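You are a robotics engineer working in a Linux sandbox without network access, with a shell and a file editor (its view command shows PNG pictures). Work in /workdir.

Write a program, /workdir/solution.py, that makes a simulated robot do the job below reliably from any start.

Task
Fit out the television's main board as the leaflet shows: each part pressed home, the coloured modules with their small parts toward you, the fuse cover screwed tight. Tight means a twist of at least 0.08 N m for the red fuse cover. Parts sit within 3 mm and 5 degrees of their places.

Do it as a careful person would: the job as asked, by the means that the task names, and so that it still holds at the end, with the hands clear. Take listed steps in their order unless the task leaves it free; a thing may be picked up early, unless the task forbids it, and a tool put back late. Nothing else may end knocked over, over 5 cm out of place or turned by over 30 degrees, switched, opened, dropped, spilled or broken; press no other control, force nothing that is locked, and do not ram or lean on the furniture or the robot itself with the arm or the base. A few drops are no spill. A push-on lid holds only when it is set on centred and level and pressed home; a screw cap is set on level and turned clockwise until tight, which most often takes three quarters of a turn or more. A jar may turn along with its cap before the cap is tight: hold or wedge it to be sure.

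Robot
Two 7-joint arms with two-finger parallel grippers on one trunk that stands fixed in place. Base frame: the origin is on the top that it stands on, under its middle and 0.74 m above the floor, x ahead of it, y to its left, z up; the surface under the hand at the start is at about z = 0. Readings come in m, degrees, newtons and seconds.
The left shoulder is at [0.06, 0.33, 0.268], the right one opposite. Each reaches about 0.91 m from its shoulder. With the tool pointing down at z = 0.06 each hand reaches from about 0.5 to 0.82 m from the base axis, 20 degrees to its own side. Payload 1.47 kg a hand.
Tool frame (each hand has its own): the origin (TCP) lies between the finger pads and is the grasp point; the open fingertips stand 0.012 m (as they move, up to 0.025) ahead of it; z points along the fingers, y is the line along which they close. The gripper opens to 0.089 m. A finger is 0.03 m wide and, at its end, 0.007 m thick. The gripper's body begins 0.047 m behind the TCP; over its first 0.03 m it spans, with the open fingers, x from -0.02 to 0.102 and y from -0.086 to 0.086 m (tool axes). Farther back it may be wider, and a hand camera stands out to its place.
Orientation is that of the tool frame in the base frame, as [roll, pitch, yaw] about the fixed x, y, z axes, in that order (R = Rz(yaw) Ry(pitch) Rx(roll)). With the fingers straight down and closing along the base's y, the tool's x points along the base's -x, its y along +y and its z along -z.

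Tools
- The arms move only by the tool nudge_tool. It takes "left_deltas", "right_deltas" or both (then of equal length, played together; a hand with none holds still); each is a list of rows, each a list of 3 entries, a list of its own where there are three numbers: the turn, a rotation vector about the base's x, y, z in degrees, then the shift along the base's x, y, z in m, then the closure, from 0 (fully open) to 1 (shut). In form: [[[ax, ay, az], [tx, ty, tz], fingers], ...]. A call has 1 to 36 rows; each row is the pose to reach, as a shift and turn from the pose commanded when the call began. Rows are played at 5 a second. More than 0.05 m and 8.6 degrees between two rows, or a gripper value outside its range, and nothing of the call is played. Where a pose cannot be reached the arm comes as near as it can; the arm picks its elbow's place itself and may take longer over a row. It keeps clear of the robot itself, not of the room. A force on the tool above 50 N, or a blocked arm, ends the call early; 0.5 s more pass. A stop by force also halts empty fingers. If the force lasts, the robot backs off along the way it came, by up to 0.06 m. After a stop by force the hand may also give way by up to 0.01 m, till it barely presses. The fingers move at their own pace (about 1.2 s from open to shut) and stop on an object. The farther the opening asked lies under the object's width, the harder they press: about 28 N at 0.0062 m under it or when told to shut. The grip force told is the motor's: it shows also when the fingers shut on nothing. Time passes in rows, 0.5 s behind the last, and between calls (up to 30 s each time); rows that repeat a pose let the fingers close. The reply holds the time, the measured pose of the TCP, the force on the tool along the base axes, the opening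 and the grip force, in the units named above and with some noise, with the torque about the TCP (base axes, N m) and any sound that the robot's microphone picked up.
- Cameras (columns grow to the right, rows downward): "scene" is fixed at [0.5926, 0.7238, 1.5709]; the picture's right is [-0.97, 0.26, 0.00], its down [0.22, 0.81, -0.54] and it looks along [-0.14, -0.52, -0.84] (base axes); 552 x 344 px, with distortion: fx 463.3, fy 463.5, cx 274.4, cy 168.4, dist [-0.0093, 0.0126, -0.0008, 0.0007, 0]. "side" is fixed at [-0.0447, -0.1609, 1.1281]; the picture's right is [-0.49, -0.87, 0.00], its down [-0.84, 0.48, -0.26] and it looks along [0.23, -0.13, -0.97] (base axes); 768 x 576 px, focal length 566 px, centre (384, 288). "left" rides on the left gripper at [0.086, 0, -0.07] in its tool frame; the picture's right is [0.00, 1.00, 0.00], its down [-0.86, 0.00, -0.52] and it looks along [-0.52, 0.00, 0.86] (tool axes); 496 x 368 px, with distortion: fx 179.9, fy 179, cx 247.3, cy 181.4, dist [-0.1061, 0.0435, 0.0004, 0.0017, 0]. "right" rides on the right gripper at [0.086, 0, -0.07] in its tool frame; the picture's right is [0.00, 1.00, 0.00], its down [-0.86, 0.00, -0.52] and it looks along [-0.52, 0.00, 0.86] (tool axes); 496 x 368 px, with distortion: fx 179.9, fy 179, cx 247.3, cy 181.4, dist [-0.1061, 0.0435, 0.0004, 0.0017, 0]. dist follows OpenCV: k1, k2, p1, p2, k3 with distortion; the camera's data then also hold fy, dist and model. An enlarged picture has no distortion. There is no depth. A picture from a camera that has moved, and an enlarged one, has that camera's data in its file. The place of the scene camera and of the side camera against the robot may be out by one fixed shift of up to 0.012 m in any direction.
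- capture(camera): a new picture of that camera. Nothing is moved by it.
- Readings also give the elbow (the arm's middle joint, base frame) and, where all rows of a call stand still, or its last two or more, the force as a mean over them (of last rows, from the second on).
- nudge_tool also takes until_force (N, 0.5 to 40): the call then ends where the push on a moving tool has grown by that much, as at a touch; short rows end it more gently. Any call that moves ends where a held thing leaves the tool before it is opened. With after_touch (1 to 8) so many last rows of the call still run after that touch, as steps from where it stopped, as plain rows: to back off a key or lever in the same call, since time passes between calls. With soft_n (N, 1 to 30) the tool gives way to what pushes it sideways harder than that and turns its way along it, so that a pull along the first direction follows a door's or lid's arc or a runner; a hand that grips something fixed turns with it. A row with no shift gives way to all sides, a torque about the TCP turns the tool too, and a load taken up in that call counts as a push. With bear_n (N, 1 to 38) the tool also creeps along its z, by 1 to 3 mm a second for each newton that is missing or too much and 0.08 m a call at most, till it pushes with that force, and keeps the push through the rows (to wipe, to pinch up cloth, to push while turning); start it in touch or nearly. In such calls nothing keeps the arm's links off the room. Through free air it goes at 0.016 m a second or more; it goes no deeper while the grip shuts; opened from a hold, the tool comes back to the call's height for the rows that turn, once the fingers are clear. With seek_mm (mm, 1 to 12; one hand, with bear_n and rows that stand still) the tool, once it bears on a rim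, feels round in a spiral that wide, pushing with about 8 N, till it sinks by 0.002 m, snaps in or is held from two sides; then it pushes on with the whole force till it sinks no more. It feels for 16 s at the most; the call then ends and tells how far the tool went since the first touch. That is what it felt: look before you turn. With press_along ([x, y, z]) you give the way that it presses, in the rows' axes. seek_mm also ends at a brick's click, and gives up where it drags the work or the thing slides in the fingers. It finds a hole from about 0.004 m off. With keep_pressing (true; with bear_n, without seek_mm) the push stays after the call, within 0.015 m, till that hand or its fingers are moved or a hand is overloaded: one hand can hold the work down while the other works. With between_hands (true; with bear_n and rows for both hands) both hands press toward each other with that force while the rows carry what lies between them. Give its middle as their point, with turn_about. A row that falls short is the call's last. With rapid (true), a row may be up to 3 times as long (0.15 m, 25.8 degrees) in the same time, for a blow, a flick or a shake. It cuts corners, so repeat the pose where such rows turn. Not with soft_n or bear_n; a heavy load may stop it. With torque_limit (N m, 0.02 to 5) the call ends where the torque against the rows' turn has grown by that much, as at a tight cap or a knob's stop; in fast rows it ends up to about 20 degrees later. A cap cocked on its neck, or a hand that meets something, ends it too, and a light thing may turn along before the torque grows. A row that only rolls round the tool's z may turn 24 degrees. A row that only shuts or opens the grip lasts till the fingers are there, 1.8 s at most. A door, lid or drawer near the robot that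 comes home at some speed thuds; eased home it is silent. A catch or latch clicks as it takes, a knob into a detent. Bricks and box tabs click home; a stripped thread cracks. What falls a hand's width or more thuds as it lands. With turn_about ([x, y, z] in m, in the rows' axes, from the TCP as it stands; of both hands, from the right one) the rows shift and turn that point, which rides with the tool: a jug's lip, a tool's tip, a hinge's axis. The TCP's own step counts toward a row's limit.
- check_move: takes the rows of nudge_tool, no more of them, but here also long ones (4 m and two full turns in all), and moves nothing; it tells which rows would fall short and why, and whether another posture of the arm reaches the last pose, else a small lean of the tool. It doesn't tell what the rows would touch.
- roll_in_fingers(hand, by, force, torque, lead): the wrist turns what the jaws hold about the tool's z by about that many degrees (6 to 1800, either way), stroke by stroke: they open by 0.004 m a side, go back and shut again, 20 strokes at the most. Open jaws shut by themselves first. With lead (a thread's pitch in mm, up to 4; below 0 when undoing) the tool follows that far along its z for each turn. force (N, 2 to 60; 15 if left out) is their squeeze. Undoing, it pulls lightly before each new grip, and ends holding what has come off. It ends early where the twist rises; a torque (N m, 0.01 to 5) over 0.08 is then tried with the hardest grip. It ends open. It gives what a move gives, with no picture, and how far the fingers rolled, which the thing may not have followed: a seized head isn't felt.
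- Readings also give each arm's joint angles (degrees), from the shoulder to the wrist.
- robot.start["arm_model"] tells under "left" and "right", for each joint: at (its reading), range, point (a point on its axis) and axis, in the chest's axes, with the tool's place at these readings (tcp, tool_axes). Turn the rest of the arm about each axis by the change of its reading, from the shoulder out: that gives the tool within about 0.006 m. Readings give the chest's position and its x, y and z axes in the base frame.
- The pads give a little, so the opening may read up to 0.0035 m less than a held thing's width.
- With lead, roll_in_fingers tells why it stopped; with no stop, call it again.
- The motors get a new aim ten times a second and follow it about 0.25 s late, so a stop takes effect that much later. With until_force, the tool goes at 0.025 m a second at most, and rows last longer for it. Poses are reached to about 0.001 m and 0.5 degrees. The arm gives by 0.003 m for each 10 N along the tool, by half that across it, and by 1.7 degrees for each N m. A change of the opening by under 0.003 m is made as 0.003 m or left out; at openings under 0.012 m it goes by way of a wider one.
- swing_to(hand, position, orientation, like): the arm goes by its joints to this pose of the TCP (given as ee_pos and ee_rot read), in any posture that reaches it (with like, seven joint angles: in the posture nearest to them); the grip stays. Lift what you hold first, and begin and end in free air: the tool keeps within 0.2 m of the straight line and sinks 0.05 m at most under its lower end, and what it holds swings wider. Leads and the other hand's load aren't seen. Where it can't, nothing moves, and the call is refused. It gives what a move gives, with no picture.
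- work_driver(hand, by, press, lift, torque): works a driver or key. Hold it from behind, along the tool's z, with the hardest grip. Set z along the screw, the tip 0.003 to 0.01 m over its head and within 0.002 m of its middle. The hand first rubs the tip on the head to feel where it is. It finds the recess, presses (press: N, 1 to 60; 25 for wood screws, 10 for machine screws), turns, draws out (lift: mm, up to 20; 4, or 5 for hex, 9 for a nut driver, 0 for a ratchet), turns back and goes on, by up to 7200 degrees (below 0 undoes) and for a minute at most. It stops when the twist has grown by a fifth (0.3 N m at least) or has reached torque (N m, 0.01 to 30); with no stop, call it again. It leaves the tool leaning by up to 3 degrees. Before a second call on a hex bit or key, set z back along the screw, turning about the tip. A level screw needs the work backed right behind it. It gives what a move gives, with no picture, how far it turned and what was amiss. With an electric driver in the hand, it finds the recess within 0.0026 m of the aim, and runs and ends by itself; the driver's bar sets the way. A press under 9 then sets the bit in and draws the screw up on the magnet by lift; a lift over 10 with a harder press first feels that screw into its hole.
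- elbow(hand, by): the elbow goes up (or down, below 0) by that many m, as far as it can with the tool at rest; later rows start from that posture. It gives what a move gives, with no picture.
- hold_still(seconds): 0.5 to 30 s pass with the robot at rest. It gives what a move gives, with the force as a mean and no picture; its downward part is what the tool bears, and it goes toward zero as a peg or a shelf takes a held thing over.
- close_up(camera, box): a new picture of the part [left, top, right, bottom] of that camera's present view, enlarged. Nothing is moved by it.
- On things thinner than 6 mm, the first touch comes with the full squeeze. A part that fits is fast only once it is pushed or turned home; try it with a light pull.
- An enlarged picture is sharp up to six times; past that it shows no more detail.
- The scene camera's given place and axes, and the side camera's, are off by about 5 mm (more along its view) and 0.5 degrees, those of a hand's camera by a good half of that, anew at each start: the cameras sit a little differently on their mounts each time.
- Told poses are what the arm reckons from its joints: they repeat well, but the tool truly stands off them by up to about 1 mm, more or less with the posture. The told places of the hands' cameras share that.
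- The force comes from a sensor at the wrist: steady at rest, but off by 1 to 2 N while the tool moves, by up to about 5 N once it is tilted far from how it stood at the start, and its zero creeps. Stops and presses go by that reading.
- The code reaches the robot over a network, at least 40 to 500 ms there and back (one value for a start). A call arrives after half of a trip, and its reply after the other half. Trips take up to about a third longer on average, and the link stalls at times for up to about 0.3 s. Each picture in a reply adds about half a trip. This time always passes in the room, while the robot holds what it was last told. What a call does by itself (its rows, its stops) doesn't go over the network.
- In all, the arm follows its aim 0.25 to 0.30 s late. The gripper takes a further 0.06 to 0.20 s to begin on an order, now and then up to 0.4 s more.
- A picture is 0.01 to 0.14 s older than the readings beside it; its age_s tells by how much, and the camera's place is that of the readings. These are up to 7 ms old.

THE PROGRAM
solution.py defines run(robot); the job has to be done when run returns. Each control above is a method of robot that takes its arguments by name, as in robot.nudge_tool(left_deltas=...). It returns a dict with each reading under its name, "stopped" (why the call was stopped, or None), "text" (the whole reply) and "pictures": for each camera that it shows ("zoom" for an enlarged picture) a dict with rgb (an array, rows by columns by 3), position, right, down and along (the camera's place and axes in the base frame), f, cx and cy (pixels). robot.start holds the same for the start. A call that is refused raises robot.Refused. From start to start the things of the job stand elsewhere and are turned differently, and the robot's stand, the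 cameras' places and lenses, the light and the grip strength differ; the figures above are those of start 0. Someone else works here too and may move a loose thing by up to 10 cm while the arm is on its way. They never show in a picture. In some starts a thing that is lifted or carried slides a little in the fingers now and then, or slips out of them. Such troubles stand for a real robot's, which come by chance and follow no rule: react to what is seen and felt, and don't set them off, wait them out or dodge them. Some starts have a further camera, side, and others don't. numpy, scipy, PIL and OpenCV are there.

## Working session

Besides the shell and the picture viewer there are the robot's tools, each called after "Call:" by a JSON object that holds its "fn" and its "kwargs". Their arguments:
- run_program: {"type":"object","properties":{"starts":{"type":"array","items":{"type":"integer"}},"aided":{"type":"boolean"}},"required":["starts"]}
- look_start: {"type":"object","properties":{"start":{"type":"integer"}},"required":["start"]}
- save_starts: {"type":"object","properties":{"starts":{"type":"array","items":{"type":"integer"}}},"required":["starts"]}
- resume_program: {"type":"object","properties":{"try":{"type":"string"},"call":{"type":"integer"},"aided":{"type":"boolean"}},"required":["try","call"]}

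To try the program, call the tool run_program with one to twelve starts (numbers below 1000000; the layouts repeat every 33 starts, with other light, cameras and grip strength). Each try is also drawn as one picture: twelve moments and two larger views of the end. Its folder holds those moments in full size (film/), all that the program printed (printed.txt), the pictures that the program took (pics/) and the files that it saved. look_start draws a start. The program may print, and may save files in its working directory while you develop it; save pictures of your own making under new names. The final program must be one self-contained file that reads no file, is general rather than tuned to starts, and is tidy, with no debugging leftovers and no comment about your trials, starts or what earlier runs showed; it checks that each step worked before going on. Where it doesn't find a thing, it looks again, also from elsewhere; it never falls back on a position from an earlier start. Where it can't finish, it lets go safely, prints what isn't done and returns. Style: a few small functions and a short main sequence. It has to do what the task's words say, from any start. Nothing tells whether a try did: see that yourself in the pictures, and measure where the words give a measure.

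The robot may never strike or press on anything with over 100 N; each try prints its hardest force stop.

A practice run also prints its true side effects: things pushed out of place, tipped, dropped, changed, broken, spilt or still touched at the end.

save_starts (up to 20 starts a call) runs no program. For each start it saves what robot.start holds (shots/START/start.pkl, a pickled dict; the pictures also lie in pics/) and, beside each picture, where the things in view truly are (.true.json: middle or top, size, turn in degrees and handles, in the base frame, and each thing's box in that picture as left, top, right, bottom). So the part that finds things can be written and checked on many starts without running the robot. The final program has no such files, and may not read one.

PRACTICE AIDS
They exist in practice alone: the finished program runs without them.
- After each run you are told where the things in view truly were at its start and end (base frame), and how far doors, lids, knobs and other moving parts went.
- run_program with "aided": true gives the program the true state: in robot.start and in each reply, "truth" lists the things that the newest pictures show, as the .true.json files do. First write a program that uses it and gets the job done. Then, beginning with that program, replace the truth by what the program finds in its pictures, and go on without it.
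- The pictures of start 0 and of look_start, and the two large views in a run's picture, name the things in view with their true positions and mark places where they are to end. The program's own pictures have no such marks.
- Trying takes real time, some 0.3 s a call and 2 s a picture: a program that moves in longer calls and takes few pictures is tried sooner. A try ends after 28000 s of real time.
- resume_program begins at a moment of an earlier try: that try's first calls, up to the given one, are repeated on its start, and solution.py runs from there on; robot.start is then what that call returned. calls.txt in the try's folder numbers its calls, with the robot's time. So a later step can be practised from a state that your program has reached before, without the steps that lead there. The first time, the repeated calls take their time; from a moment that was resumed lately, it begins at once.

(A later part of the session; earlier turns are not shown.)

```bash
cd /workdir; for s in 365 366 370 374 377 381 386 391; do grep -c "OUTCOME.* ok" runs/025_start$s/log.txt; done | xargs;  awk '/==== STEP/{f=1} f' runs/025_start365/log.txt | grep -v "NOTHING" | cut -c1-230 | head -90
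```

```text
0 2 1 1 2 2 1 1
 284   428 ==== STEP 0 blue module
 295   443 inspect blue modu [407 429  32] ->  [407.5 428.9  32.6] z[ -2   0 100] y[  0 100   0] T[blue p [0.5 0.9 0.6] -90.0 0 [0.007, 0.056]] (blu:0.57)
 295   443 first_move left stopovers 0 cost 1.2 lean 1/0 w 12.0 open 26/26 tool [-0. -0. 55.] to [432.5  50.4  29.1]
 304   458 take   sup 0.56 refined [ 1.1 -0.1 -0.3  1.  -1.   0.1] opening 12.1
 305   464 DROP mode 0 blue module at [ 43.2 368.1 165.5]
 306   465    . nudge_tool None ['heard: thud']
 307   466 SETBACK the blue module slipped out of the fingers
 307   466 FORGET blue module [408. 428.  32.] carry
 323   489 inspect(2s) blue modu [380 429  11] ->  [379.6 429.9  12.9] z[-100   -3    2] y[ -3 100   0] T[blue p [-1.4 -0.1 -1.1] -89.0 95 [0.006, 0.022]] (blu:0.47 blu*:0.42)
 323   489 survey(2s) missing [] green  [408 342  32]; red mo [348 342  32]; yellow [288 428  32]; white  [347 428  32]; fuse [ 287 -325   23]; fuse c [234 -31  14]; relay [ 131 -214    9]; power  [ 398 -429   19]; shield [500 512
 331   501 inspect(2s) blue modu [380 430  13] ->  [379.7 429.9  12.6] z[-100   -3    3] y[ -3 100   0] T[blue p [-1.3 -0.1 -1.4] -89.0 95 [0.006, 0.022]] (blu:0.44 blu*:0.44)
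 331   501 first_move left stopovers 2 cost 3.8 lean 2/0 w 46.0 open 60/60 tool [18.4  0.  33.5] to [551.5 371.4   6. ]
 341   521 take   sup 0.47 refined [ 0.4 -0.7  1.4 -0.8 -0.9  0.1] opening 46.1
 345   528 check_hold   sup 0.47 0.37 0.41 0.47 change [ 0.4 -0.4 -1.2  0.2  1.7 -0.4] z[-86 -50  -2] T[blue p [-1.   0.2 -0.7] -60.0 96 [0.108, 0.125]]
 349   538 touch_down   by [ 0.1  0.4 -3.3] force [-0.1  0.2  0.2] over floor 9.0
 361   554 inspect(2s) blue modu [530 359   8] ->  [530.2 358.6   5.7] z[-87 -50   2] y[-50  87   2] T[blue p [-0.8 -0.4 -0.3] -61.0 90 [0.0, 0.012]] (blu:0.46 blu*:0.46)
 361   554 first_move left stopovers 1 cost 6.0 lean 14/75 w 46.0 open 60/60 tool [22.3  0.  43.3] to [630.5 499.    0. ]
 370   571 take   sup 0.47 refined [-1.5 -1.  -1.1 -0.6 -0.5 -0.8] opening 46.1
 377   586 check_hold   sup 0.47 0.36 0.45 0.44 change [-0.2 -0.6 -0.6  0.4  0.7  0.1] z[  0  -1 100] T[blue p [-1.   0.4  0.2] 151.0 1 [0.109, 0.159]]
 381   597 touch_down   by [ 0.2  0.2 -4.4] force [-0.3  0.2  0.7] over floor 7.0
 396   619 inspect(3s) blue modu [632 499  25] ->  [646.3 525.2   4.9] z[53 85  0] y[ 85 -53  -2] T[blue p [-0.7  0.2 -1.1] 148.0 90 [0.0, 0.012]] (blu:0.38 blu*:0.38)
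 396   619 first_move left stopovers 2 cost 2.5 lean 16/15 w 49.0 open 63/63 tool [22.  -0.3 24.5] to [594.8 379.1   6. ]
 406   639 take   sup 0.43 refined [ 2.  -0.   2.5 -1.6 -1.   0.3] opening 48.8
 413   653 check_hold   sup 0.43 0.34 0.37 0.36 change [ 0.9 -0.1 -1.6 -0.2  1.6  0.4] z[-100    0    0] T[blue p [1.3 0.6 3.1] -90.0 89 [0.109, 0.123]]
 417   662 touch_down   by [ 0.   0.3 -1.2] force [0.1 0.1 0.2] over floor 10.3
 428   676 inspect(2s) blue modu [571 379   9] ->  [569.2 378.8   6.4] z[-100    0   -1] y[  0 100   3] T[blue p [0.2 0.8 0.4] -90.0 90 [0.0, 0.012]] (blu:0.38 blu*:0.40)
 428   676 first_move left stopovers 1 cost 5.3 lean 16/75 w 46.0 open 60/60 tool [22.3  0.  43.3] to [590.4 399.1   0. ]
 442   700 take   sup 0.44 refined [ 0.8 -1.8  0.2 -0.3  0.5 -0.1] opening 46.1
 448   711 check_hold   sup 0.44 0.30 0.50 0.43 change [-3.1  0.1  2.2  0.4  1.7 -0.6] z[ -2  -2 100] T[blue p [ 1.5  0.1 -2. ] 151.0 0 [0.108, 0.157]]
 452   721 touch_down   by [ 0.1 -0.1 -5.5] force [0.6 0.  0.8] over floor 6.1
 466   740 inspect(2s) blue modu [591 399  24] ->  [605.3 428.3   5.9] z[48 88  0] y[-88  48   1] T[blue p [ 1.3  1.3 -0.1] 151.0 90 [0.0, 0.012]] (blu:0.44 blu*:0.43)
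 466   740 first_move left stopovers 1 cost 3.1 lean 30/60 w 46.0 open 60/60 tool [-23.   -0.   47.2] to [550.3 359.1   0. ]
 474   755 take   sup 0.51 refined [-0.4  0.2  0.4  0.7 -0.7 -0.1] opening 46.1
 481   769 check_hold   sup 0.51 0.49 0.56 0.47 change [-1.2  0.9  0.1 -0.3  0.3 -0.2] z[  1   0 100] T[blue p [0.5 1.3 1.4] -30.0 1 [0.108, 0.157]]
 485   778 touch_down   by [ 0.1 -0.2 -4.4] force [0.1 0.1 0.4] over floor 7.8
 497   794 inspect(2s) blue modu [550 359  25] ->  [533.7 329.8   5.6] z[-49 -87   0] y[-87  49   0] T[blue p [-0.3 -0.2 -0.4] -30.0 90 [0.0, 0.012]] (blu:0.36 blu*:0.33)
 497   794 first_move left stopovers 1 cost 3.5 lean 15/75 w 46.0 open 60/60 tool [22.3  0.  43.3] to [170.  159.6   0. ]
 506   811 take   sup 0.51 refined [-0.1 -0.8  0.3 -1.4  0.5 -0.7] opening 46.1
 507   814    . nudge_tool stopped in row 3 (left hand): the held thing left the tool; the commanded p []
 507   814 SETBACK the left hand is caught: stopped in row 3 (left hand): the held thing left the tool; the commanded pose is now the measured one
 507   814 move_on left stopovers 1 cost 0.8 lean 13/75 w 46.0 open 0/60 tool [21.6  0.  43. ] to [530.4 399.1   0. ]
 508   817 SETBACK the blue module slipped out of the fingers
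 508   817 FORGET blue module [533. 329.   7.] carry
 526   845 inspect(2s) blue modu [523 311   3] ->  [522.3 313.6   5.8] z[-69 -73   1] y[-73  69   1] T[blue p [-0.7 -0.4 -0.2] -44.0 90 [0.0, 0.012]] (blu:0.39 blu*:0.38)
 526   845 survey(3s) missing [] green  [408 342  32]; red mo [348 342  32]; yellow [288 428  32]; white  [347 428  32]; fuse [ 287 -325   23]; fuse c [234 -31  14]; relay [ 131 -214    9]; power  [ 398 -429   19]; shield [500 512
 536   860 inspect(2s) blue modu [522 314   6] ->  [522.2 313.7   5.9] z[-69 -73   3] y[-73  69   1] T[blue p [-0.8 -0.3 -0.1] -44.0 90 [0.0, 0.012]] (blu:0.37 blu*:0.39)
 536   860 first_move left stopovers 1 cost 4.3 lean 43/45 w 46.0 open 60/60 tool [22.5  0.  45.3] to [550.3 359.1   0. ]
 544   874 SETBACK the blue module isn't where it was
 544   874 FORGET blue module [522. 314.   6.] carry
 563   900 inspect(2s) blue modu [553 369   3] ->  [550.5 370.2   6.4] z[-71 -70   0] y[-70  71   0] T[blue p [0.5 1.2 0.4] -46.0 90 [0.0, 0.012]] (blu:0.39 blu*:0.38)
 563   900 survey(3s) missing [] green  [408 342  32]; red mo [348 342  32]; yellow [288 428  32]; white  [347 428  32]; fuse [ 287 -325   23]; fuse c [234 -31  14]; relay [ 131 -214    9]; power  [ 398 -429   19]; shield [500 512
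 573   915 inspect(2s) blue modu [550 370   6] ->  [550.3 370.1   6.8] z[-71 -71   2] y[-71  71   2] T[blue p [0.3 1.1 0.8] -46.0 90 [0.0, 0.012]] (blu:0.39 blu*:0.45)
 573   915 first_move right stopovers 1 cost 3.9 lean 44/45 w 46.0 open 60/60 tool [22.5  0.  49. ] to [550.3 359.1   0. ]
 583   938 take   sup 0.41 refined [ 1.  -1.5  1.7  1.3 -1.1 -0.5] opening 46.1
 589   948 check_hold   sup 0.41 0.37 0.44 0.48 change [-1.1  0.7 -1.5 -0.2  4.2  0. ] z[  0   8 100] T[blue p [ 0.2 -1.5  1.4] -179.0 1 [0.111, 0.16]]
 593   958 touch_down   by [ 0.2 -0.3 -3.4] force [0.2 0.1 0.7] over floor 8.1
 609   980 inspect(3s) blue modu [551 359  26] ->  [552.3 343.7   4.7] z[   2 -100   -1] y[100   2   0] T[blue p [ 0.3 -1.3 -0.3] -179.0 86 [-0.003, 0.013]] (blu:0.35 blu*:0.35)
 609   980 first_move left stopovers 2 cost 2.2 lean 0/0 w 46.0 open 60/60 tool [-20.3   0.   49.5] to [545.8 359.1   6. ]
 619  1000 take   sup 0.39 refined [-0.7  0.6 -0.2  0.2  0.9  1.1] opening 46.1
 624  1010 check_hold   sup 0.39 0.36 0.44 0.50 change [-3.6  0.6  4.5 -0.   8.  -0.6] z[99  1 14] T[blue p [-1.3  0.3 -0.9] -91.0 85 [0.106, 0.123]]
 628  1019 touch_down   by [ 0.2 -0.1 -0.8] force [0.1 0.1 0. ] over floor 10.5
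 640  1033 inspect(2s) blue modu [571 359  10] ->  [573.9 358.6   5.8] z[100   0   0] y[  0 100   0] T[blue p [1.9 0.6 0.8] -91.0 86 [-0.003, 0.013]] (blu:0.33 blu*:0.33)
 640  1033 first_move left stopovers 1 cost 3.7 lean 15/75 w 46.0 open 60/60 tool [-21.6  -0.   40.1] to [530.3 339.1   0. ]
 650  1052 take   sup 0.50 refined [ 0.3  0.  -1.3  0.8 -3.8 -0.8] opening 46.1
 658  1066 check_hold   sup 0.50 0.41 0.47 0.50 change [-0.1  0.5 -0.4 -0.3  0.4  0.2] z[  0   1 100] T[blue p [0.3 1.8 2. ] 149.0 1 [0.108, 0.157]]
 662  1075 touch_down   by [ 0.6  0.  -3.5] force [0.2 0.  0.7] over floor 9.1
 676  1092 inspect(2s) blue modu [530 339  27] ->  [545.8 365.    5.6] z[51 86  0] y[ 86 -51  -1] T[blue p [ 0.8  2.  -0.4] 149.0 90 [0.0, 0.012]] (blu:0.42 blu*:0.42)
 676  1092 first_move left stopovers 1 cost 2.9 lean 15/75 w 46.0 open 60/60 tool [22.3  0.  43.3] to [530.4 399.1   0. ]
 685  1107 take   sup 0.51 refined [-0.4 -0.7 -0.8  1.9 -2.   0.2] opening 46.1
 686  1110    . nudge_tool stopped in row 3 (left hand): the held thing left the tool; the commanded p []
 686  1110 SETBACK the left hand is caught: stopped in row 3 (left hand): the held thing left the tool; the commanded pose is now the measured one
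 686  1110 move_on left stopovers 1 cost 1.0 lean 12/75 w 46.0 open 0/60 tool [22.6  0.  42.3] to [510.3 319.2   0. ]
 687  1113 SETBACK the blue module slipped out of the fingers
 687  1113 FORGET blue module [545. 364.   6.] carry
 700  1129 OUTCOME blue module FAILED 701 
 700  1129 ==== STEP 1 yellow module
 709  1139 inspect(2s) yellow mo [288 428  32] ->  [288.  428.4  31.9] z[ -1   0 100] y[  0 100   0] T[yellow [ 1.   0.4 -0.1] -90.0 0 [0.007, 0.056]] (yel:0.48 yel*:0.48)
 709  1139 first_move left stopovers 0 cost 1.8 lean 1/0 w 12.0 open 26/26 tool [-0. -0. 55.] to [432.6 117.6  29.1]
 719  1156 take   sup 0.65 refined [-0.3  0.3  0.6  1.1  0.1  0.3] opening 12.1
 722  1164    . swing_to stopped (left hand): the held thing left the tool; the commanded pose is no ['heard: thud']
 722  1164 SETBACK the yellow module slipped out of the fingers
 722  1164 FORGET yellow module [288. 428.  32.] carry
 740  1189 inspect(2s) yellow mo [545 365  22] ->  [554.4 386.8   6.8] z[14 99  2] y[-99  14   1] T[blue p [0.4 0.8 0.8] 172.0 90 [0.0, 0.012]] (yel:0.43 yel*:0.43)
 740  1189 survey(3s) missing [] green  [408 342  32]; red mo [348 342  32]; white  [347 428  32]; fuse [ 287 -325   23]; fuse c [234 -31  14]; relay [ 131 -214    9]; power  [ 398 -429   19]; shield [500 512  28]; tuner [406 272 
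 752  1207 inspect(3s) yellow mo [554 387   7] ->  [554.2 387.    6.5] z[13 99  1] y[-99  13  -1] T[blue p [0.2 1.  0.5] 172.0 90 [0.0, 0.012]] (yel:0.46 yel*:0.46)
 752  1207 first_move left stopovers 1 cost 2.9 lean 29/60 w 46.0 open 60/60 tool [-23.   -0.   45.4] to [570.3 379.1   0. ]
 764  1228 take   sup 0.51 refined [ 0.3  0.1 -0.8  0.6  0.3  0.5] opening 46.1
 771  1241 check_hold   sup 0.51 0.20 0.16 0.46 change [ 2.3  0.5  9.   0.3  5.9 -0.1] z[ 1 10 99] T[blue p [ 0.2  1.1 -1.8] 0.0 6 [0.109, 0.159]]
 775  1252 touch_down   by [ 0.1  0.3 -6.2] force [-0.4  0.3  0.5] over floor 5.2
 789  1268 inspect(2s) yellow mo [570 379  23] ->  [570.5 348.1   5.6] z[   1 -100    0] y[100   1   0] T[blue p [ 0.5  0.1 -0.4] 0.0 90 [0.0, 0.012]] (yel:0.42 yel*:0.42)
```

```bash
cd /workdir && for s in 365 366 370 374 377 381 386 391; do echo "== $s"; grep -E "DROP|OUTCOME|press|looks_seated" runs/025_start$s/log.txt | cut -c1-190; done | head -190
```

```text
== 365
 305   464 DROP mode 0 blue module at [ 43.2 368.1 165.5]
 700  1129 OUTCOME blue module FAILED 701 
1116  1829 OUTCOME yellow module FAILED 701 
1136  1868 DROP mode 2 red module at [ 45.  191.4 167. ]
1528  2574 OUTCOME red module FAILED 745 
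1548  2610 DROP mode 3 white module at [  5.9  46.  164.6]
1994  3280 OUTCOME white module FAILED 706 
2011  3309 DROP mode 2 green module at [ 29.2 179.  167.4]
2435  4025 OUTCOME green module FAILED 745 
2457  4062 DROP mode 0 fuse at [ -73.6 -384.8  157.4]
2900  4726 OUTCOME fuse FAILED 702 
== 366
 259   453 DROP mode 0 blue module at [ 46.1 367.6 166.3]
 601  1157 OUTCOME blue module FAILED 744 
 619  1193 DROP mode 0 yellow module at [-75.2 367.3 166.2]
 672  1288 press   SNAP 6.8:3 6.4:6 5.2:9 4.7:12 1.6:10 1.6:0 xy [0.  0.1] left [0.4 0.6 0.1]
 676  1292 looks_seated   True sup 0.64 misfit [0.2 1.3 0.5] T[yellow [ 1.4  0.7 -1.2] -90.0 2 [0.029, 0.079]]
 676  1292 OUTCOME yellow module ok 135
 694  1328 DROP mode 0 red module at [-14.6 281.5 166.4]
1046  2051 OUTCOME red module FAILED 758 
1069  2098 DROP mode 2 white module at [ 35.4 251.8 175.1]
1434  2862 OUTCOME white module FAILED 811 
1457  2908 DROP mode 3 green module at [  5.4 122.5 165.3]
1519  3013 press   SNAP 7.3:4 6.9:6 6.4:10 6.1:13 5.5:15 5.4:19 5.2:21 1.4:16 1.1:-3 xy [ 0.  -0.7] left [ 1.5 -0.3 -2.6]
1523  3017 looks_seated   True sup 0.64 misfit [0.4 1.3 1. ] T[green  [ 1.4 -0.3 -1.2] -90.0 1 [0.029, 0.079]]
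1523  3017 OUTCOME green module ok 156
1545  3064 DROP mode 2 fuse at [-28.1 -88.8 191.3]
1923  3718 OUTCOME fuse FAILED 701 
== 370
 305   462 DROP mode 1 blue module at [100.8 105.6 181. ]
 720  1179 OUTCOME blue module FAILED 750 
 745  1220 DROP mode 3 yellow module at [ 72.9  58.  165.6]
 797  1289 press   SNAP 7.1:2 6.7:5 6.4:6 6.1:10 6.0:12 5.8:14 5.8:16 5.4:18 5.3:22 4.4:23 4.4:25 3.7:27 3.7:29 3.7:32 3.6:35 0.4:33 0.6:0 xy [-0.5 -2.8] left [0.3 0.1 0.1]
 798  1290 press_with_fingertips True
 798  1290 OUTCOME yellow module ok 111
 818  1325 DROP mode 2 red module at [ 44.2 190.6 173.7]
1193  1996 OUTCOME red module FAILED 706 
1211  2028 DROP mode 0 white module at [-12.1 368.5 165.9]
1675  2698 OUTCOME white module FAILED 702 
1695  2731 DROP mode 3 green module at [  5.1 121.9 165.4]
2138  3406 OUTCOME green module FAILED 708 
2159  3443 DROP mode 0 fuse at [ -72.9 -384.3  158.5]
2588  4067 OUTCOME fuse FAILED 662 the fuse can't be got at
== 374
 307   473 DROP mode 3 blue module at [ 73.1  -7.2 165.3]
 689  1135 OUTCOME blue module FAILED 701 
 708  1170 DROP mode 0 yellow module at [-73.3 367.1 166.7]
1089  1802 OUTCOME yellow module FAILED 667 the yellow module slipped out of the fingers
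1108  1837 DROP mode 1 red module at [ 30.  220.8 167.9]
1521  2514 OUTCOME red module FAILED 712 
1545  2553 DROP mode 2 white module at [144.9 228.3 233.7]
2007  3216 OUTCOME white module FAILED 702 
2024  3245 DROP mode 0 green module at [ 44.5 280.8 165.9]
2399  3948 OUTCOME green module FAILED 732 
2425  3997 DROP mode 2 fuse at [ -98.4 -184.9  303.9]
2530  4167 press   nosnap 15.1:-0 13.1:0 11.0:0 9.1:-0 7.0:-0 5.0:0 3.1:-0 1.0:0 0.5:4 0.5:10 0.5:14 0.6:2 xy [ 0.5 -0.6] left [0.  2.5 1.6]
2534  4171 looks_seated   True sup 0.63 misfit [0.3 0.8 0.8] T[long f [-0.9 -0.2 -0.5] -143.0 0 [0.03, 0.062]]
2534  4171 OUTCOME fuse ok 223
== 377
 292   446 DROP mode 3 blue module at [ 71.9  -8.6 165.6]
 666  1123 OUTCOME blue module FAILED 716 
 688  1163 DROP mode 1 yellow module at [ 23.  244.2 176.2]
1060  1829 OUTCOME yellow module FAILED 706 
1078  1859 DROP mode 0 red module at [-15.3 280.9 165.5]
1443  2535 OUTCOME red module FAILED 706 
1464  2576 DROP mode 0 white module at [-13.7 368.2 166.8]
1522  2670 press   nosnap -0.9:6 -1.0:10 -1.0:15 -1.3:18 -1.4:21 -1.4:25 -1.4:28 -1.8:31 -4.0:30 -4.1:1 xy [3.3 0.3] left [-0.6  0.1  1.3]
1531  2686 press   nosnap -3.2:0 xy [0. 0.] left [0.1 0.3 0. ]
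1541  2703 press   nosnap -3.2:5 -3.2:0 xy [ 0.  -0.2] left [-0.1 -0.2  0.2]
1551  2721 press   nosnap -3.0:6 -3.0:1 xy [0. 0.] left [-0.3  0.1  0.7]
1555  2725 looks_seated   False sup 0.42 misfit [0.5 0.2 0.7] 
1900  3241 OUTCOME white module FAILED 706 
1920  3277 DROP mode 3 green module at [  4.8 122.1 165.2]
1965  3348 press   SNAP 8.6:3 7.8:6 7.3:8 7.1:10 7.0:13 5.8:15 5.6:18 5.3:23 5.2:25 2.5:29 2.4:33 2.4:36 0.8:39 0.6:0 xy [-3.   8.3] left [ 0.2 -0.1  0. ]
1966  3349 press_with_fingertips True
1966  3349 OUTCOME green module ok 108
1987  3387 DROP mode 0 fuse at [ -72.2 -384.4  157.9]
2056  3490 press   nosnap 16.1:0 14.1:0 12.1:0 9.9:0 7.9:0 5.8:0 3.6:0 1.6:0 1.5:3 1.5:7 1.2:11 1.2:16 1.2:3 xy [0.6 0.7] left [-0.4 -0.6  2.8]
2060  3494 looks_seated   True sup 0.71 misfit [0.4 0.4 0.2] T[long f [-0.3 -0.7 -0.3] 26.0 0 [0.03, 0.062]]
2060  3494 OUTCOME fuse ok 146
== 381
 286   414 DROP mode 3 blue module at [ 73.   -8.  165.4]
 350   504 press   SNAP 7.9:4 7.4:8 7.1:9 6.1:12 5.9:15 5.6:18 1.8:13 1.7:0 xy [-0.3  0.5] left [0.7 0.  0.4]
 354   508 looks_seated   True sup 0.58 misfit [1.2 0.8 1.2] T[blue p [-0.1  0.1 -0.9] -90.0 1 [0.029, 0.078]]
 354   508 OUTCOME blue module ok 128
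 374   542 DROP mode 3 yellow module at [ 71.9  58.6 165.6]
 431   628 press   SNAP 6.8:3 6.5:6 6.3:8 6.1:9 5.8:12 4.5:14 4.0:16 4.0:18 0.9:15 0.9:-0 xy [0.  0.7] left [ 1.   1.  -0.3]
 435   631 looks_seated   True sup 0.73 misfit [0.5 0.7 0.4] T[yellow [-0.2  0.3 -1. ] -90.0 1 [0.029, 0.079]]
 435   631 OUTCOME yellow module ok 124
 456   668 DROP mode 2 red module at [ 58.1 178.2 174.7]
 864  1387 OUTCOME red module FAILED 756 
 885  1424 DROP mode 3 white module at [  5.4  46.8 165.5]
1325  2088 OUTCOME white module FAILED 700 
1345  2124 DROP mode 1 green module at [ 25.7 163.5 167.8]
1763  2817 OUTCOME green module FAILED 730 
1793  2868 DROP mode 2 fuse at [ -65.3 -268.4  351.5]
2242  3518 OUTCOME fuse FAILED 701 
== 386
 287   477 DROP mode 1 blue module at [101.8 204.8 169.5]
 514   895 press   SNAP 7.7:2 7.1:7 5.8:9 5.0:11 4.6:14 1.6:11 1.5:0 xy [ 0.1 -0.6] left [0.3 3.  0.4]
 518   899 looks_seated   True sup 0.62 misfit [0.2 1.5 1.1] T[blue p [-0.2  0.4 -0.9] -91.0 1 [0.029, 0.078]]
 518   899 OUTCOME blue module ok 455
 587  1036 DROP mode 0 yellow module at [-136.8  452.8  138.9]
 894  1618 OUTCOME yellow module FAILED 719 
 913  1655 DROP mode 0 red module at [-15.5 282.  165.8]
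1269  2324 OUTCOME red module FAILED 706 
1292  2370 DROP mode 3 white module at [  5.6  44.6 165.6]
1709  3029 OUTCOME white module FAILED 705 
1730  3069 DROP mode 0 green module at [ 44.  283.  165.9]
2119  3731 OUTCOME green module FAILED 702 
2141  3775 DROP mode 2 fuse at [ -21.7 -139.4  172.4]
2553  4437 OUTCOME fuse FAILED 706 
== 391
 292   435 DROP mode 0 blue module at [ 44.9 367.6 165.9]
 673  1128 OUTCOME blue module FAILED 721 
 691  1160 DROP mode 0 yellow module at [-72.7 367.4 165.4]
1093  1840 OUTCOME yellow module FAILED 712 
1112  1875 DROP mode 0 red module at [-15.  280.9 165.5]
1515  2586 OUTCOME red module FAILED 746 
1541  2632 DROP mode 3 white module at [  5.2  45.1 165. ]
1935  3291 OUTCOME white module FAILED 706 
1956  3328 DROP mode 1 green module at [ 26.2 166.6 206.2]
2342  3995 OUTCOME green module FAILED 704 
2361  4032 DROP mode 2 fuse at [ -13.6 -175.9  174.8]
2619  4416 press   nosnap 2.3:5 2.3:9 2.2:13 2.2:0 xy [-0.2 -0.1] left [0.4 0.2 0. ]
2623  4419 looks_seated   True sup 0.76 misfit [0.5 0.9 0.5] T[long f [ 0.2 -0.3 -0.3] -21.0 0 [0.03, 0.062]]
2623  4419 OUTCOME fuse ok 424
```

```bash
cd /workdir && show(){ awk -v a=$2 -v b=$3 '$1>=a && $1<=b' runs/025_start$1/log.txt | cut -c1-210 | head -${4:-30}; echo; }; show 365 1548 1994 14; show 366 619 676; show 386 287 518 50; show 377 1464 1600 26
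```

```text
1548  2610 DROP mode 3 white module at [  5.9  46.  164.6]
1550  2613 SETBACK the white module slipped out of the fingers
1550  2613 FORGET white module [348. 429.  33.] carry
1564  2634 inspect white mod [281 155  52] -> NOTHING  ()
1579  2653 inspect white mod [300 -17  54] -> NOTHING  ()
1587  2664 inspect(3s) white mod [365 105  54] -> NOTHING T[white  [ 0.4 -4.4 -5.4] -90.0 10 [0.031, 0.087]] (whi:0.30 whi*:0.32)
1616  2704 inspect(2s) white mod [338 134  52] -> NOTHING  (whi:0.11 whi*:0.27)
1668  2786 inspect white mod [284   1  53] -> NOTHING  ()
1718  2865 inspect(3s) white mod [758 172   7] -> NOTHING  (whi:0.68)
1728  2879 inspect(3s) white mod [758 154   5] -> NOTHING  (whi:0.69)
1737  2891 inspect(3s) white mod [759 212   6] -> NOTHING  (whi:0.19 whi*:0.39)
1746  2904 inspect(2s) white mod [365 105  54] -> NOTHING T[white  [ 0.4 -4.4 -5.4] -90.0 10 [0.031, 0.087]] (whi:0.28 whi*:0.43)
1777  2948 inspect white mod [298 -32  54] -> NOTHING  ()
1792  2970 inspect white mod [389 174  52] -> NOTHING  ()

 619  1193 DROP mode 0 yellow module at [-75.2 367.3 166.2]
 621  1196 SETBACK the yellow module slipped out of the fingers
 621  1196 FORGET yellow module [288.  29.  32.] carry
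 632  1212 inspect(3s) yellow mo [288  28  33] ->  [287.1  28.5  32.4] z[  0   0 100] y[  0 100   0] T[yellow [1.1 0.5 0.4] -90.0 0 [0.007, 0.056]] (yel:0.45 yel*:0.45)
 636  1220 survey(4s) missing [] green  [408 -58  32]; red mo [348 -58  32]; white  [348  28  32]; fuse [ 288 -725   22]; shield [584  71  28]; heat s [ 154 -569   11]; relay [ 167 -399    9]; fuse c [ 175 -481
 645  1234 inspect(3s) yellow mo [287  28  32] ->  [287.   28.4  32.4] z[ -1   0 100] y[  0 100   0] T[yellow [1.  0.4 0.4] -90.0 0 [0.007, 0.056]] (yel:0.51 yel*:0.51)
 645  1234 first_move right stopovers 0 cost 1.4 lean 0/0 w 12.0 open 26/26 tool [-0. -0. 62.] to [ 433.4 -281.3   28.3]
 656  1258 take   sup 0.64 refined [ 0.3 -0.5  0.1 -1.1 -0.3 -0.5] opening 12.1
 661  1271 check_hold   sup 0.64 0.44 0.45 0.45 change [-0.2 -0.3 -0.   0.   0.3  0.3] z[  0   1 100] T[yellow [0.8 0.4 0.7] -90.0 2 [0.049, 0.099]]
 663  1274 line_up   sup 0.68 socket [-0.3 -0.5  0.4]
 666  1279 touch_down   by [ 0.5 -0.4 -4.9] force [-0.3  0.7  0.2] over floor 10.8
 672  1288 press   SNAP 6.8:3 6.4:6 5.2:9 4.7:12 1.6:10 1.6:0 xy [0.  0.1] left [0.4 0.6 0.1]
 676  1292 looks_seated   True sup 0.64 misfit [0.2 1.3 0.5] T[yellow [ 1.4  0.7 -1.2] -90.0 2 [0.029, 0.079]]
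 676  1292 insert RESULT yellow module True
 676  1292 OUTCOME yellow module ok 135
 676  1292 ==== STEP 2 red module

 287   477 DROP mode 1 blue module at [101.8 204.8 169.5]
 288   478    . nudge_tool None ['heard: thud']
 289   479 SETBACK the blue module slipped out of the fingers
 289   479 FORGET blue module [407. 328.  32.] carry
 311   511 inspect(5s) blue modu [515 267   3] ->  [514.1 271.7   6.3] z[   6 -100    3] y[-100   -6    1] T[blue p [ 0.1 -0.3  0.3] 3.0 90 [0.0, 0.012]] (blu:0.19 blu*:0.34 blu:0.31 blu*:0.29)
 311   511 survey(6s) missing [] green  [407 242  32]; red mo [347 243  32]; yellow [287 328  32]; white  [348 328  32]; fuse [ 287 -424   23]; relay [184 -76  10]; power  [ 412 -264   19]; relay [ 506 -390   1
 319   526 inspect(2s) blue modu [514 272   6] ->  [513.9 270.8   6. ] z[   6 -100    0] y[-100   -6    0] T[blue p [-0.1 -1.2 -0. ] 3.0 90 [0.0, 0.012]] (blu:0.38 blu*:0.38)
 319   526 first_move left stopovers 1 cost 3.1 lean 45/45 w 46.0 open 60/60 tool [22.5  0.  54.5] to [509.4 200.2   0. ]
 328   544 take   sup 0.40 refined [ 0.7 -0.3  0.9 -0.8  0.4 -0.7] opening 46.0
 334   557 check_hold   sup 0.40 0.37 0.47 0.46 change [-0.2  0.6  2.4 -0.2  0.6  0. ] z[  0   1 100] T[blue p [-0.5  0.8 -0.2] -180.0 1 [0.108, 0.158]]
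 338   568 touch_down   by [ 0.4 -0.3 -4.6] force [-0.1  0.2  0.5] over floor 6.6
 349   583 inspect(3s) blue modu [510 200  24] ->  [508.9 233.8   5.2] z[ -1 100   0] y[100   1  -1] T[blue p [-1.1  1.8 -0.8] -179.0 90 [0.0, 0.012]] (blu:0.44 blu*:0.43)
 349   583 first_move left stopovers 2 cost 3.3 lean 15/15 w 49.0 open 53/63 tool [22.  -0.3 24.5] to [148.   52.8   6. ]
 357   601 take   sup 0.42 refined [ 0.4 -1.1  1.1  0.6 -0.1 -0.2] opening 48.8
 363   613 check_hold   sup 0.42 0.40 0.42 0.40 change [-0.9  0.1  0.9  0.  -0.6 -0.2] z[ 87 -50   0] T[blue p [0.9 1.5 0.2] 61.0 90 [0.109, 0.122]]
 367   623 touch_down   by [-0.2  0.2 -4.6] force [-0.3  0.   0.6] over floor 7.8
 379   641 inspect(2s) blue modu [169  41   7] ->  [169.2  39.9   5.8] z[ 87 -49   0] y[-49 -87   1] T[blue p [ 1.2 -0.1 -0.2] 61.0 90 [0.0, 0.012]] (blu:0.40 blu*:0.41)
 379   641 first_move left stopovers 1 cost 3.6 lean 45/45 w 46.0 open 60/60 tool [22.5  0.  49. ] to [169.4 180.5   0. ]
 388   659 take   sup 0.38 refined [ 0.4 -0.   0.6 -0.6 -0.  -0.2] opening 46.0
 395   673 check_hold   sup 0.38 0.33 0.43 0.37 change [-0.8  0.6  2.7 -0.  -2.6 -0.2] z[  0  -5 100] T[blue p [-0.9  0.4  0. ] -179.0 1 [0.108, 0.158]]
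 399   683 touch_down   by [ 0.3 -0.2 -5.1] force [ 0.2 -0.2 -0.1] over floor 7.1
 414   705 inspect(2s) blue modu [169 180  25] ->  [165.7 214.4   4.7] z[-14  99   0] y[99 14  0] T[blue p [-0.3  1.4 -1.3] -173.0 90 [0.0, 0.012]] (blu:0.43 blu*:0.43)
 414   705 first_move right stopovers 2 cost 2.2 lean 15/15 w 49.0 open 63/63 tool [22.  -0.3 24.5] to [148.1 192.8   6. ]
 423   723 take   sup 0.38 refined [-1.9 -1.4  0.3  1.1  1.  -1.8] opening 48.8
 430   738 check_hold   sup 0.38 0.42 0.42 0.39 change [-1.3 -0.2 -0.2 -0.  -0.2  0.1] z[ 87 -50   0] T[blue p [ 0.8  1.6 -0.4] 60.0 91 [0.11, 0.124]]
 434   749 touch_down   by [-0.5  0.2 -5.3] force [ 0.4 -0.3  0.6] over floor 7.5
 448   771 inspect(2s) blue modu [169 181   7] ->  [168.8 178.9   5.7] z[ 88 -48   0] y[-48 -88   1] T[blue p [ 0.8 -0.1 -0.3] 61.0 90 [0.0, 0.012]] (blu:0.38 blu*:0.38)
 448   771 first_move right stopovers 1 cost 3.3 lean 45/45 w 46.0 open 60/60 tool [22.5  0.  54.5] to [169.4 180.5   0. ]
 461   798 take   sup 0.45 refined [-0.5 -0.1  1.3  0.1 -1.2 -0.3] opening 46.0
 467   810 check_hold   sup 0.45 0.44 0.35 0.30 change [ 1.   0.3 -0.3 -0.1  1.4  0.1] z[ -2   1 100] T[blue p [0.9 0.2 0.4] -90.0 1 [0.11, 0.159]]
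 471   821 touch_down   by [ 0.3  0.2 -4.8] force [ 0.1 -0.6  0.9] over floor 7.0
 487   845 inspect(2s) blue modu [169 181  25] ->  [168.1 181.2  25.3] z[ -1   0 100] y[  1 100   0] T[blue p [0.1 0.2 0.3] -90.0 0 [0.0, 0.049]] (blu:0.50 blu*:0.49)
 487   845 first_move right stopovers 0 cost 1.2 lean 1/0 w 12.0 open 26/26 tool [-0. -0. 65.] to [431.8 -48.6  28.6]
 497   866 take   sup 0.59 refined [ 0.6 -0.  -0.3  1.6 -0.4  0.2] opening 12.0
 502   878 check_hold   sup 0.59 0.31 0.44 0.44 change [ 0.9  0.6  1.7 -0.2  0.1 -0.4] z[  0  -1 100] T[blue p [0.2 0.  1.5] -90.0 1 [0.047, 0.097]]
 504   881 line_up   sup 0.62 socket [0.2 0.1 0.5]
 507   885 touch_down   by [ 0.   0.7 -4.2] force [ 0.  -0.2  0.4] over floor 10.7
 514   895 press   SNAP 7.7:2 7.1:7 5.8:9 5.0:11 4.6:14 1.6:11 1.5:0 xy [ 0.1 -0.6] left [0.3 3.  0.4]
 518   899 looks_seated   True sup 0.62 misfit [0.2 1.5 1.1] T[blue p [-0.2  0.4 -0.9] -91.0 1 [0.029, 0.078]]
 518   899 insert RESULT blue module True
 518   899 OUTCOME blue module ok 455
 518   899 ==== STEP 1 yellow module

1464  2576 DROP mode 0 white module at [-13.7 368.2 166.8]
1465  2578    . nudge_tool None ['heard: thud']
1466  2579 SETBACK the white module slipped out of the fingers
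1466  2579 FORGET white module [347. 328.  33.] carry
1478  2597 inspect(3s) white mod [342 332  30] ->  [345.1 328.6  36.5] z[-24  20  95] y[  8  98 -19] T[white  [ 2.1 -0.4  1.5] -95.0 15 [0.006, 0.064]] (whi:0.42 whi*:0.45)
1484  2608 survey(3s) missing [] green  [407 242  32]; fuse [ 287 -425   23]; flybac [188 -14  17]; relay [ 200 -209   10]; heat s [ 169 -326   10]; shield [228 208  27]; tuner [507 162   9]; capaci [ 504 -255 
1491  2618 inspect(2s) white mod [345 329  36] ->  [344.4 328.4  35.7] z[-24  21  95] y[  9  98 -20] T[white  [ 1.4 -0.6  0.7] -95.0 15 [0.006, 0.064]] (whi:0.53)
1491  2618 first_move left stopovers 0 cost 2.3 lean 11/15 w 46.0 open 60/60 tool [ 3.9  0.  58.1] to [365.    4.6  28.8]
1499  2632 take   sup 0.61 refined [-0.5 -1.1  0.5 -1.   0.7 -1. ] opening 46.0
1507  2650 check_hold   sup 0.61 0.36 0.41 0.50 change [-4.9 -0.6  0.7  0.  -4.5 -0.1] z[ -8   0 100] T[white  [ 5.  -0.8 -0.7] -89.0 4 [0.049, 0.1]]
1509  2652 line_up   sup 0.66 socket [ 0.3 -0.2  0.2]
1512  2657 touch_down   by [ -0.8   0.4 -12.4] force [0.2 0.2 0.2] over floor 2.1
1522  2670 press   nosnap -0.9:6 -1.0:10 -1.0:15 -1.3:18 -1.4:21 -1.4:25 -1.4:28 -1.8:31 -4.0:30 -4.1:1 xy [3.3 0.3] left [-0.6  0.1  1.3]
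1525  2678 check_hold   sup 0.66 0.20 0.45 0.47 change [ 3.8  0.1  1.4 -0.1  8.   0. ] z[14  0 99] T[white  [ 5.5 -0.5 -4.8] -90.0 15 [0.055, 0.105]]
1527  2680 line_up   sup 0.69 socket [ 0.4 -0.1 -0. ]
1530  2685 touch_down   by [ -0.8   0.1 -15.4] force [0.  0.2 0.1] over floor -0.2
1531  2686 press   nosnap -3.2:0 xy [0. 0.] left [0.1 0.3 0. ]
1534  2694 check_hold   sup 0.69 0.50 0.49 0.43 change [ 0.5 -0.2 -0.1 -0.   0.3  0. ] z[  0   0 100] T[white  [ 5.6 -1.  -4.2] -90.0 7 [0.053, 0.104]]
1536  2696 line_up   sup 0.66 socket [ 0.3 -0.1  0.1]
1539  2701 touch_down   by [  0.2  -0.3 -15.4] force [ 0.3 -0.2  0. ] over floor 0.1
1541  2703 press   nosnap -3.2:5 -3.2:0 xy [ 0.  -0.2] left [-0.1 -0.2  0.2]
1544  2711 check_hold   sup 0.66 0.49 0.49 0.31 change [ 0.3 -0.2 -0.3 -0.1  0.2 -0.1] z[  0   0 100] T[white  [ 6.2 -0.9 -3.5] -90.0 7 [0.054, 0.104]]
1546  2713 line_up   sup 0.69 socket [ 0.3 -0.1  0.2]
1549  2718 touch_down   by [  0.2  -0.1 -15.1] force [0.3 0.4 1.1] over floor 0.1
1551  2721 press   nosnap -3.0:6 -3.0:1 xy [0. 0.] left [-0.3  0.1  0.7]
1555  2725 looks_seated   False sup 0.42 misfit [0.5 0.2 0.7] 
```

```bash
cd /workdir && show(){ awk -v a=$2 -v b=$3 '$1>=a && $1<=b' runs/025_start$1/log.txt | grep -v "^.\{11\}FORGET\|survey" | cut -c1-200 | head -${4:-30}; echo; }; show 365 2457 2900 12; show 366 1545 1923 12; show 370 2159 2588 10; show 374 2425 2534 14; show 381 1793 2242 14; show 386 2141 2553 10; show 391 2361 2623 22
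```

```text
2457  4062 DROP mode 0 fuse at [ -73.6 -384.8  157.4]
2459  4065 SETBACK the fuse slipped out of the fingers
2477  4088 inspect fuse [ 477 -306   18] -> NOTHING  (fus:0.32 fus*:0.31)
2495  4118 inspect fuse [ 269 -388    2] ->  [ 267.  -385.9    4.1] z[ 85 -53   2] y[-53 -85   0] T[long f [0.  0.1 1.1] 58.0 90 [-0.001, 0.007]] (fus:0.62)
2509  4143 inspect fuse [ 267 -386    4] ->  [ 267.1 -386.     4.2] z[ 85 -53   1] y[-53 -85   0] T[long f [0.1 0.  1.2] 58.0 90 [-0.001, 0.007]] (fus:0.64)
2509  4143 first_move left stopovers 2 cost 3.2 lean 16/15 w 6.3 open 20/20 tool [25.9  0.   8.6] to [ 185.7 -100.4    3.2]
2519  4162 take   sup 0.66 refined [-0.5  0.   0.1  0.3  0.5 -0.1] opening 5.9
2525  4175 check_hold   sup 0.66 0.48 0.54 0.52 change [ 0.9  0.2  1.1  0.   1.  -0.1] z[-100    0    2] T[long f [ 0.3  0.3 -0. ] -91.0 90 [0.109, 0.117]]
2527  4181 SETBACK the left hand met something: stopped in row 6 (left hand): the force on the tool changed by as much as was asked; the commanded pose now lies on the row's line, as far along as the 
2527  4181 move_on left stopovers 2 cost 1.6 lean 15/14 w 6.3 open 0/20 tool [26.8 -0.2  7.1] to [185.9  79.6   3.2]
2535  4197 check_hold   sup 0.52 0.52 0.53 0.55 change [ 0.1  0.2  0.2 -0.  -0.7  0. ] z[-100    0   -1] T[long f [ 0.5  0.6 -2.4] -90.0 90 [0.11, 0.119]]
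2539  4207 touch_down   by [ 0.1 -0.3 -6.8] force [-0.2 -0.1 -0.3] over floor 5.0

1545  3064 DROP mode 2 fuse at [-28.1 -88.8 191.3]
1546  3066    . nudge_tool None ['heard: thud']
1547  3067 SETBACK the fuse slipped out of the fingers
1566  3099 inspect fuse [ 313 -339   32] -> NOTHING  ()
1590  3137 inspect fuse [ 295 -385   45] -> NOTHING  ()
1607  3163 inspect fuse [ 348 -181   45] -> NOTHING  ()
1633  3202 inspect fuse [ 524 -453    2] -> NOTHING  (fus:0.21 fus*:0.16)
1644  3219 inspect fuse [ 579 -639    2] -> NOTHING  (fus:0.11 fus*:0.00)
1672  3270 inspect fuse [698  -4   2] ->  [695.3  -5.5   5.5] z[85 51 14] y[ 51 -86   0] T[white  [15.3 -5.5  0.5] -35.0 86 [-0.003, 0.013]] (fus:0.25 fus*:0.26)
1680  3284 inspect fuse [695  -5   6] -> NOTHING T[white  [15.3 -5.5  0.5] -35.0 86 [-0.003, 0.013]] (fus:0.19 fus*:0.24)
1680  3284 SETBACK the fuse isn't where it was
1715  3348 inspect(4s) fuse [696   0   5] -> NOTHING T[white  [16.1  0.1 -0.3] -35.0 86 [-0.003, 0.013]] (fus:0.33 fus*:0.20 fus:0.16 fus*:0.24)

2159  3443 DROP mode 0 fuse at [ -72.9 -384.3  158.5]
2161  3445 SETBACK the fuse slipped out of the fingers
2177  3472 inspect(2s) fuse [ 311 -491   20] ->  [ 314.6 -486.7    9.4] z[-27 -96   1] y[-96  27   0] T[long f [-0.4  1.3  0.4] -17.0 90 [0.005, 0.013]] (fus:0.46 fus*:0.46)
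2185  3481 inspect fuse [ 315 -487    9] ->  [ 314.8 -486.7   10. ] z[-29 -96   2] y[-96  29   0] T[long f [-0.2  1.3  1. ] -17.0 90 [0.005, 0.013]] (fus:0.54)
2185  3481 first_move right stopovers 1 cost 3.7 lean 29/60 w 6.3 open 20/20 tool [27.2  0.  31. ] to [ 189.3 -519.9    0. ]
2196  3500 take   sup 0.70 refined [-0.2  0.1 -0.3  0.2 -0.1 -0.4] opening 6.1
2201  3510 check_hold   sup 0.70 0.53 0.50 0.42 change [ 0.7  1.   0.6 -0.  -0.8 -0. ] z[ -2   0 100] T[long f [-0.9  0.9  0.3] -14.0 178 [0.11, 0.142]]
2205  3519 touch_down   by [-0.2  0.3 -4.6] force [ 0.  -0.1  0. ] over floor 7.7
2217  3534 inspect fuse [ 188 -520   17] -> NOTHING T[long f [-1.6  1.3  0.8] -14.0 180 [0.0, 0.032]] (fus:0.53)
2217  3534 SETBACK the fuse isn't where it was

2425  3997 DROP mode 2 fuse at [ -98.4 -184.9  303.9]
2426  3998    . nudge_tool None ['heard: thud']
2427  3999 SETBACK the fuse slipped out of the fingers
2450  4034 inspect fuse [ 170 -148    4] ->  [ 169.8 -148.2    3.6] z[100   9   1] y[   9 -100    0] T[long f [-1.2 -0.2  0.6] 95.0 90 [-0.001, 0.007]] (fus:0.48 fus*:0.48)
2460  4047 inspect fuse [ 170 -148    4] ->  [ 169.8 -148.2    3.6] z[100   9   1] y[   9 -100    0] T[long f [-1.2 -0.2  0.6] 95.0 90 [-0.001, 0.007]] (fus:0.64)
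2460  4047 first_move left stopovers 2 cost 2.7 lean 0/0 w 6.3 open 20/20 tool [22.7  0.  14.6] to [ 172.6 -240.     3.2]
2471  4068 take   sup 0.59 refined [ 1.1  0.   0.8  0.1 -0.8 -0.1] opening 5.5
2476  4077 check_hold   sup 0.59 0.48 0.50 0.53 change [-0.2  0.5 -0.   0.   0.9  0.1] z[100   0   2] T[long f [ 0.1 -0.5  2. ] 89.0 91 [0.107, 0.116]]
2480  4086 touch_down   by [ 0.2 -0.5 -2.8] force [-0.1  0.3  0.1] over floor 9.3
2493  4105 inspect fuse [ 189 -240    5] ->  [ 188.4 -240.5    3.4] z[100   1   0] y[   1 -100    0] T[long f [-0.6 -0.5  0.4] 90.0 90 [-0.001, 0.007]] (fus:0.52)
2493  4105 first_move left stopovers 0 cost 6.3 lean 60/30 w 6.3 open 20/20 tool [23.8  0.  40.1] to [293.1  14.8  29.5]
2506  4132 take   sup 0.60 refined [ 2.1  0.5 -1.1  0.  -0.1  0. ] opening 6.4
2513  4146 check_hold   sup 0.60 0.48 0.51 0.28 change [ 0.3  0.8  0.3 -0.3  0.   0.2] z[  1   0 100] T[long f [-0.4 -0.2 -0.2] -144.0 1 [0.061, 0.093]]
2515  4148 line_up   sup 0.63 socket [ 0.4 -0.8  0.1]

1793  2868 DROP mode 2 fuse at [ -65.3 -268.4  351.5]
1794  2869    . nudge_tool None ['heard: thud, thud']
1795  2870 SETBACK the fuse slipped out of the fingers
1815  2902 inspect(2s) fuse [ 155 -200    4] -> NOTHING T[white  [-0.9  7.9 -6.1] 125.0 69 [-0.004, 0.025]] (fus:0.17 fus*:0.17)
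1845  2946 inspect(4s) fuse [ 168 -188    0] -> NOTHING  (fus:0.22 fus*:0.21 fus:0.20 fus*:0.14)
1855  2958 inspect fuse [393  90  31] -> NOTHING  ()
1865  2971 inspect fuse [294  15  46] -> NOTHING  ()
1891  3007 inspect fuse [443  65  32] -> NOTHING  (fus:0.00 fus*:0.31)
1901  3022 inspect fuse [304  91  42] -> NOTHING  ()
1918  3044 inspect fuse [291 -22  29] -> NOTHING  ()
1940  3075 inspect fuse [416 -29  45] -> NOTHING  ()
1972  3124 inspect(4s) fuse [ 155 -214   15] -> NOTHING T[white  [-0.8 -6.3  4.7] 125.0 69 [-0.004, 0.025]] (fus:0.23 fus*:0.20 fus:0.18 fus*:0.19)
1985  3142 inspect green mod [649 520  21] -> NOTHING  (fus:0.23 fus*:0.27)
2006  3176 inspect fuse [ 746 -136    4] -> NOTHING  (fus:0.14 fus*:0.17)

2141  3775 DROP mode 2 fuse at [ -21.7 -139.4  172.4]
2142  3777    . nudge_tool None ['heard: thud']
2143  3779 SETBACK the fuse slipped out of the fingers
2157  3802 inspect fuse [ 352 -189   29] -> NOTHING  (fus:0.30 fus*:0.41)
2169  3820 inspect fuse [382 -87  32] -> NOTHING  ()
2184  3843 inspect fuse [294 -85  46] -> NOTHING  ()
2200  3866 inspect fuse [ 511 -125   19] -> NOTHING  (fus:0.14 fus*:0.17)
2214  3889 inspect fuse [183  73   1] -> NOTHING T[yellow [13.9 -7.  -5. ] -30.0 90 [0.0, 0.012]] (fus:0.26 fus*:0.25)
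2223  3903 inspect fuse [166  55   4] -> NOTHING T[green  [ -2.7  -5.1 -11.3] 178.0 104 [0.0, 0.03]] (fus:0.30 fus*:0.34)
2234  3920 inspect fuse [142  71  18] -> NOTHING  (fus:0.22 fus*:0.29)

2361  4032 DROP mode 2 fuse at [ -13.6 -175.9  174.8]
2362  4034    . nudge_tool None ['heard: thud']
2363  4035 SETBACK the fuse slipped out of the fingers
2378  4058 inspect fuse [ 398 -189   31] -> NOTHING  ()
2388  4071 inspect fuse [ 404 -201   49] -> NOTHING  ()
2401  4088 inspect fuse [374 -44  32] -> NOTHING  (fus:0.24 fus*:0.21)
2410  4101 inspect fuse [394 -10  33] -> NOTHING  (fus:0.10 fus*:0.14)
2424  4120 inspect fuse [294 -85  46] -> NOTHING  ()
2450  4156 inspect fuse [371 -26  29] -> NOTHING  ()
2465  4180 inspect(2s) fuse [187 310   2] -> NOTHING T[red pl [-7.5  5.  -7.1] -172.0 74 [-0.004, 0.021]] (fus:0.28 fus*:0.31)
2479  4201 inspect fuse [ 406 -172   33] -> NOTHING  ()
2493  4220 inspect fuse [539 242  14] -> NOTHING T[blue p [  5.9   5.2 -10.8] 70.0 180 [0.0, 0.049]] (fus:0.30 fus*:0.34)
2516  4255 inspect fuse [ 287 -123   30] -> NOTHING  ()
2526  4270 inspect fuse [ 288 -107   35] -> NOTHING  ()
2534  4279 inspect fuse [ 282 -179   32] -> NOTHING  ()
2585  4360 inspect fuse [ 346 -218   48] ->  [ 345.5 -218.3   47.5] z[  0   0 100] y[  0 100   0] T[long f [ 0.5 -0.3  0.5] -51.0 0 [0.031, 0.063]] (fus:0.66)
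2595  4375 inspect fuse [ 345 -218   48] ->  [ 345.5 -218.4   47.7] z[  0   0 100] y[ -1 100   0] T[long f [ 0.5 -0.4  0.7] -51.0 0 [0.031, 0.063]] (fus:0.62)
2595  4375 first_move right stopovers 0 cost 1.6 lean 0/0 w 6.3 open 20/20 tool [-0.  -0.  47.8] to [294.2 -85.3  29.7]
2605  4393 take   sup 0.73 refined [ 0.2 -0.1  0.7 -0.3  0.  -0. ] opening 6.0
2610  4402 check_hold   sup 0.73 0.52 0.54 0.55 change [-0.6  0.2 -0.3  0.1 -0.4  0. ] z[  0   1 100] T[long f [ 0.4 -0.5  1.7] -20.0 1 [0.061, 0.093]]
2612  4405 line_up   sup 0.50 socket [ 0.6 -0.7 -0.2]
2615  4411 touch_down   by [  0.5   0.  -19.5] force [ 0.1 -0.2  0.3] over floor 5.3
```

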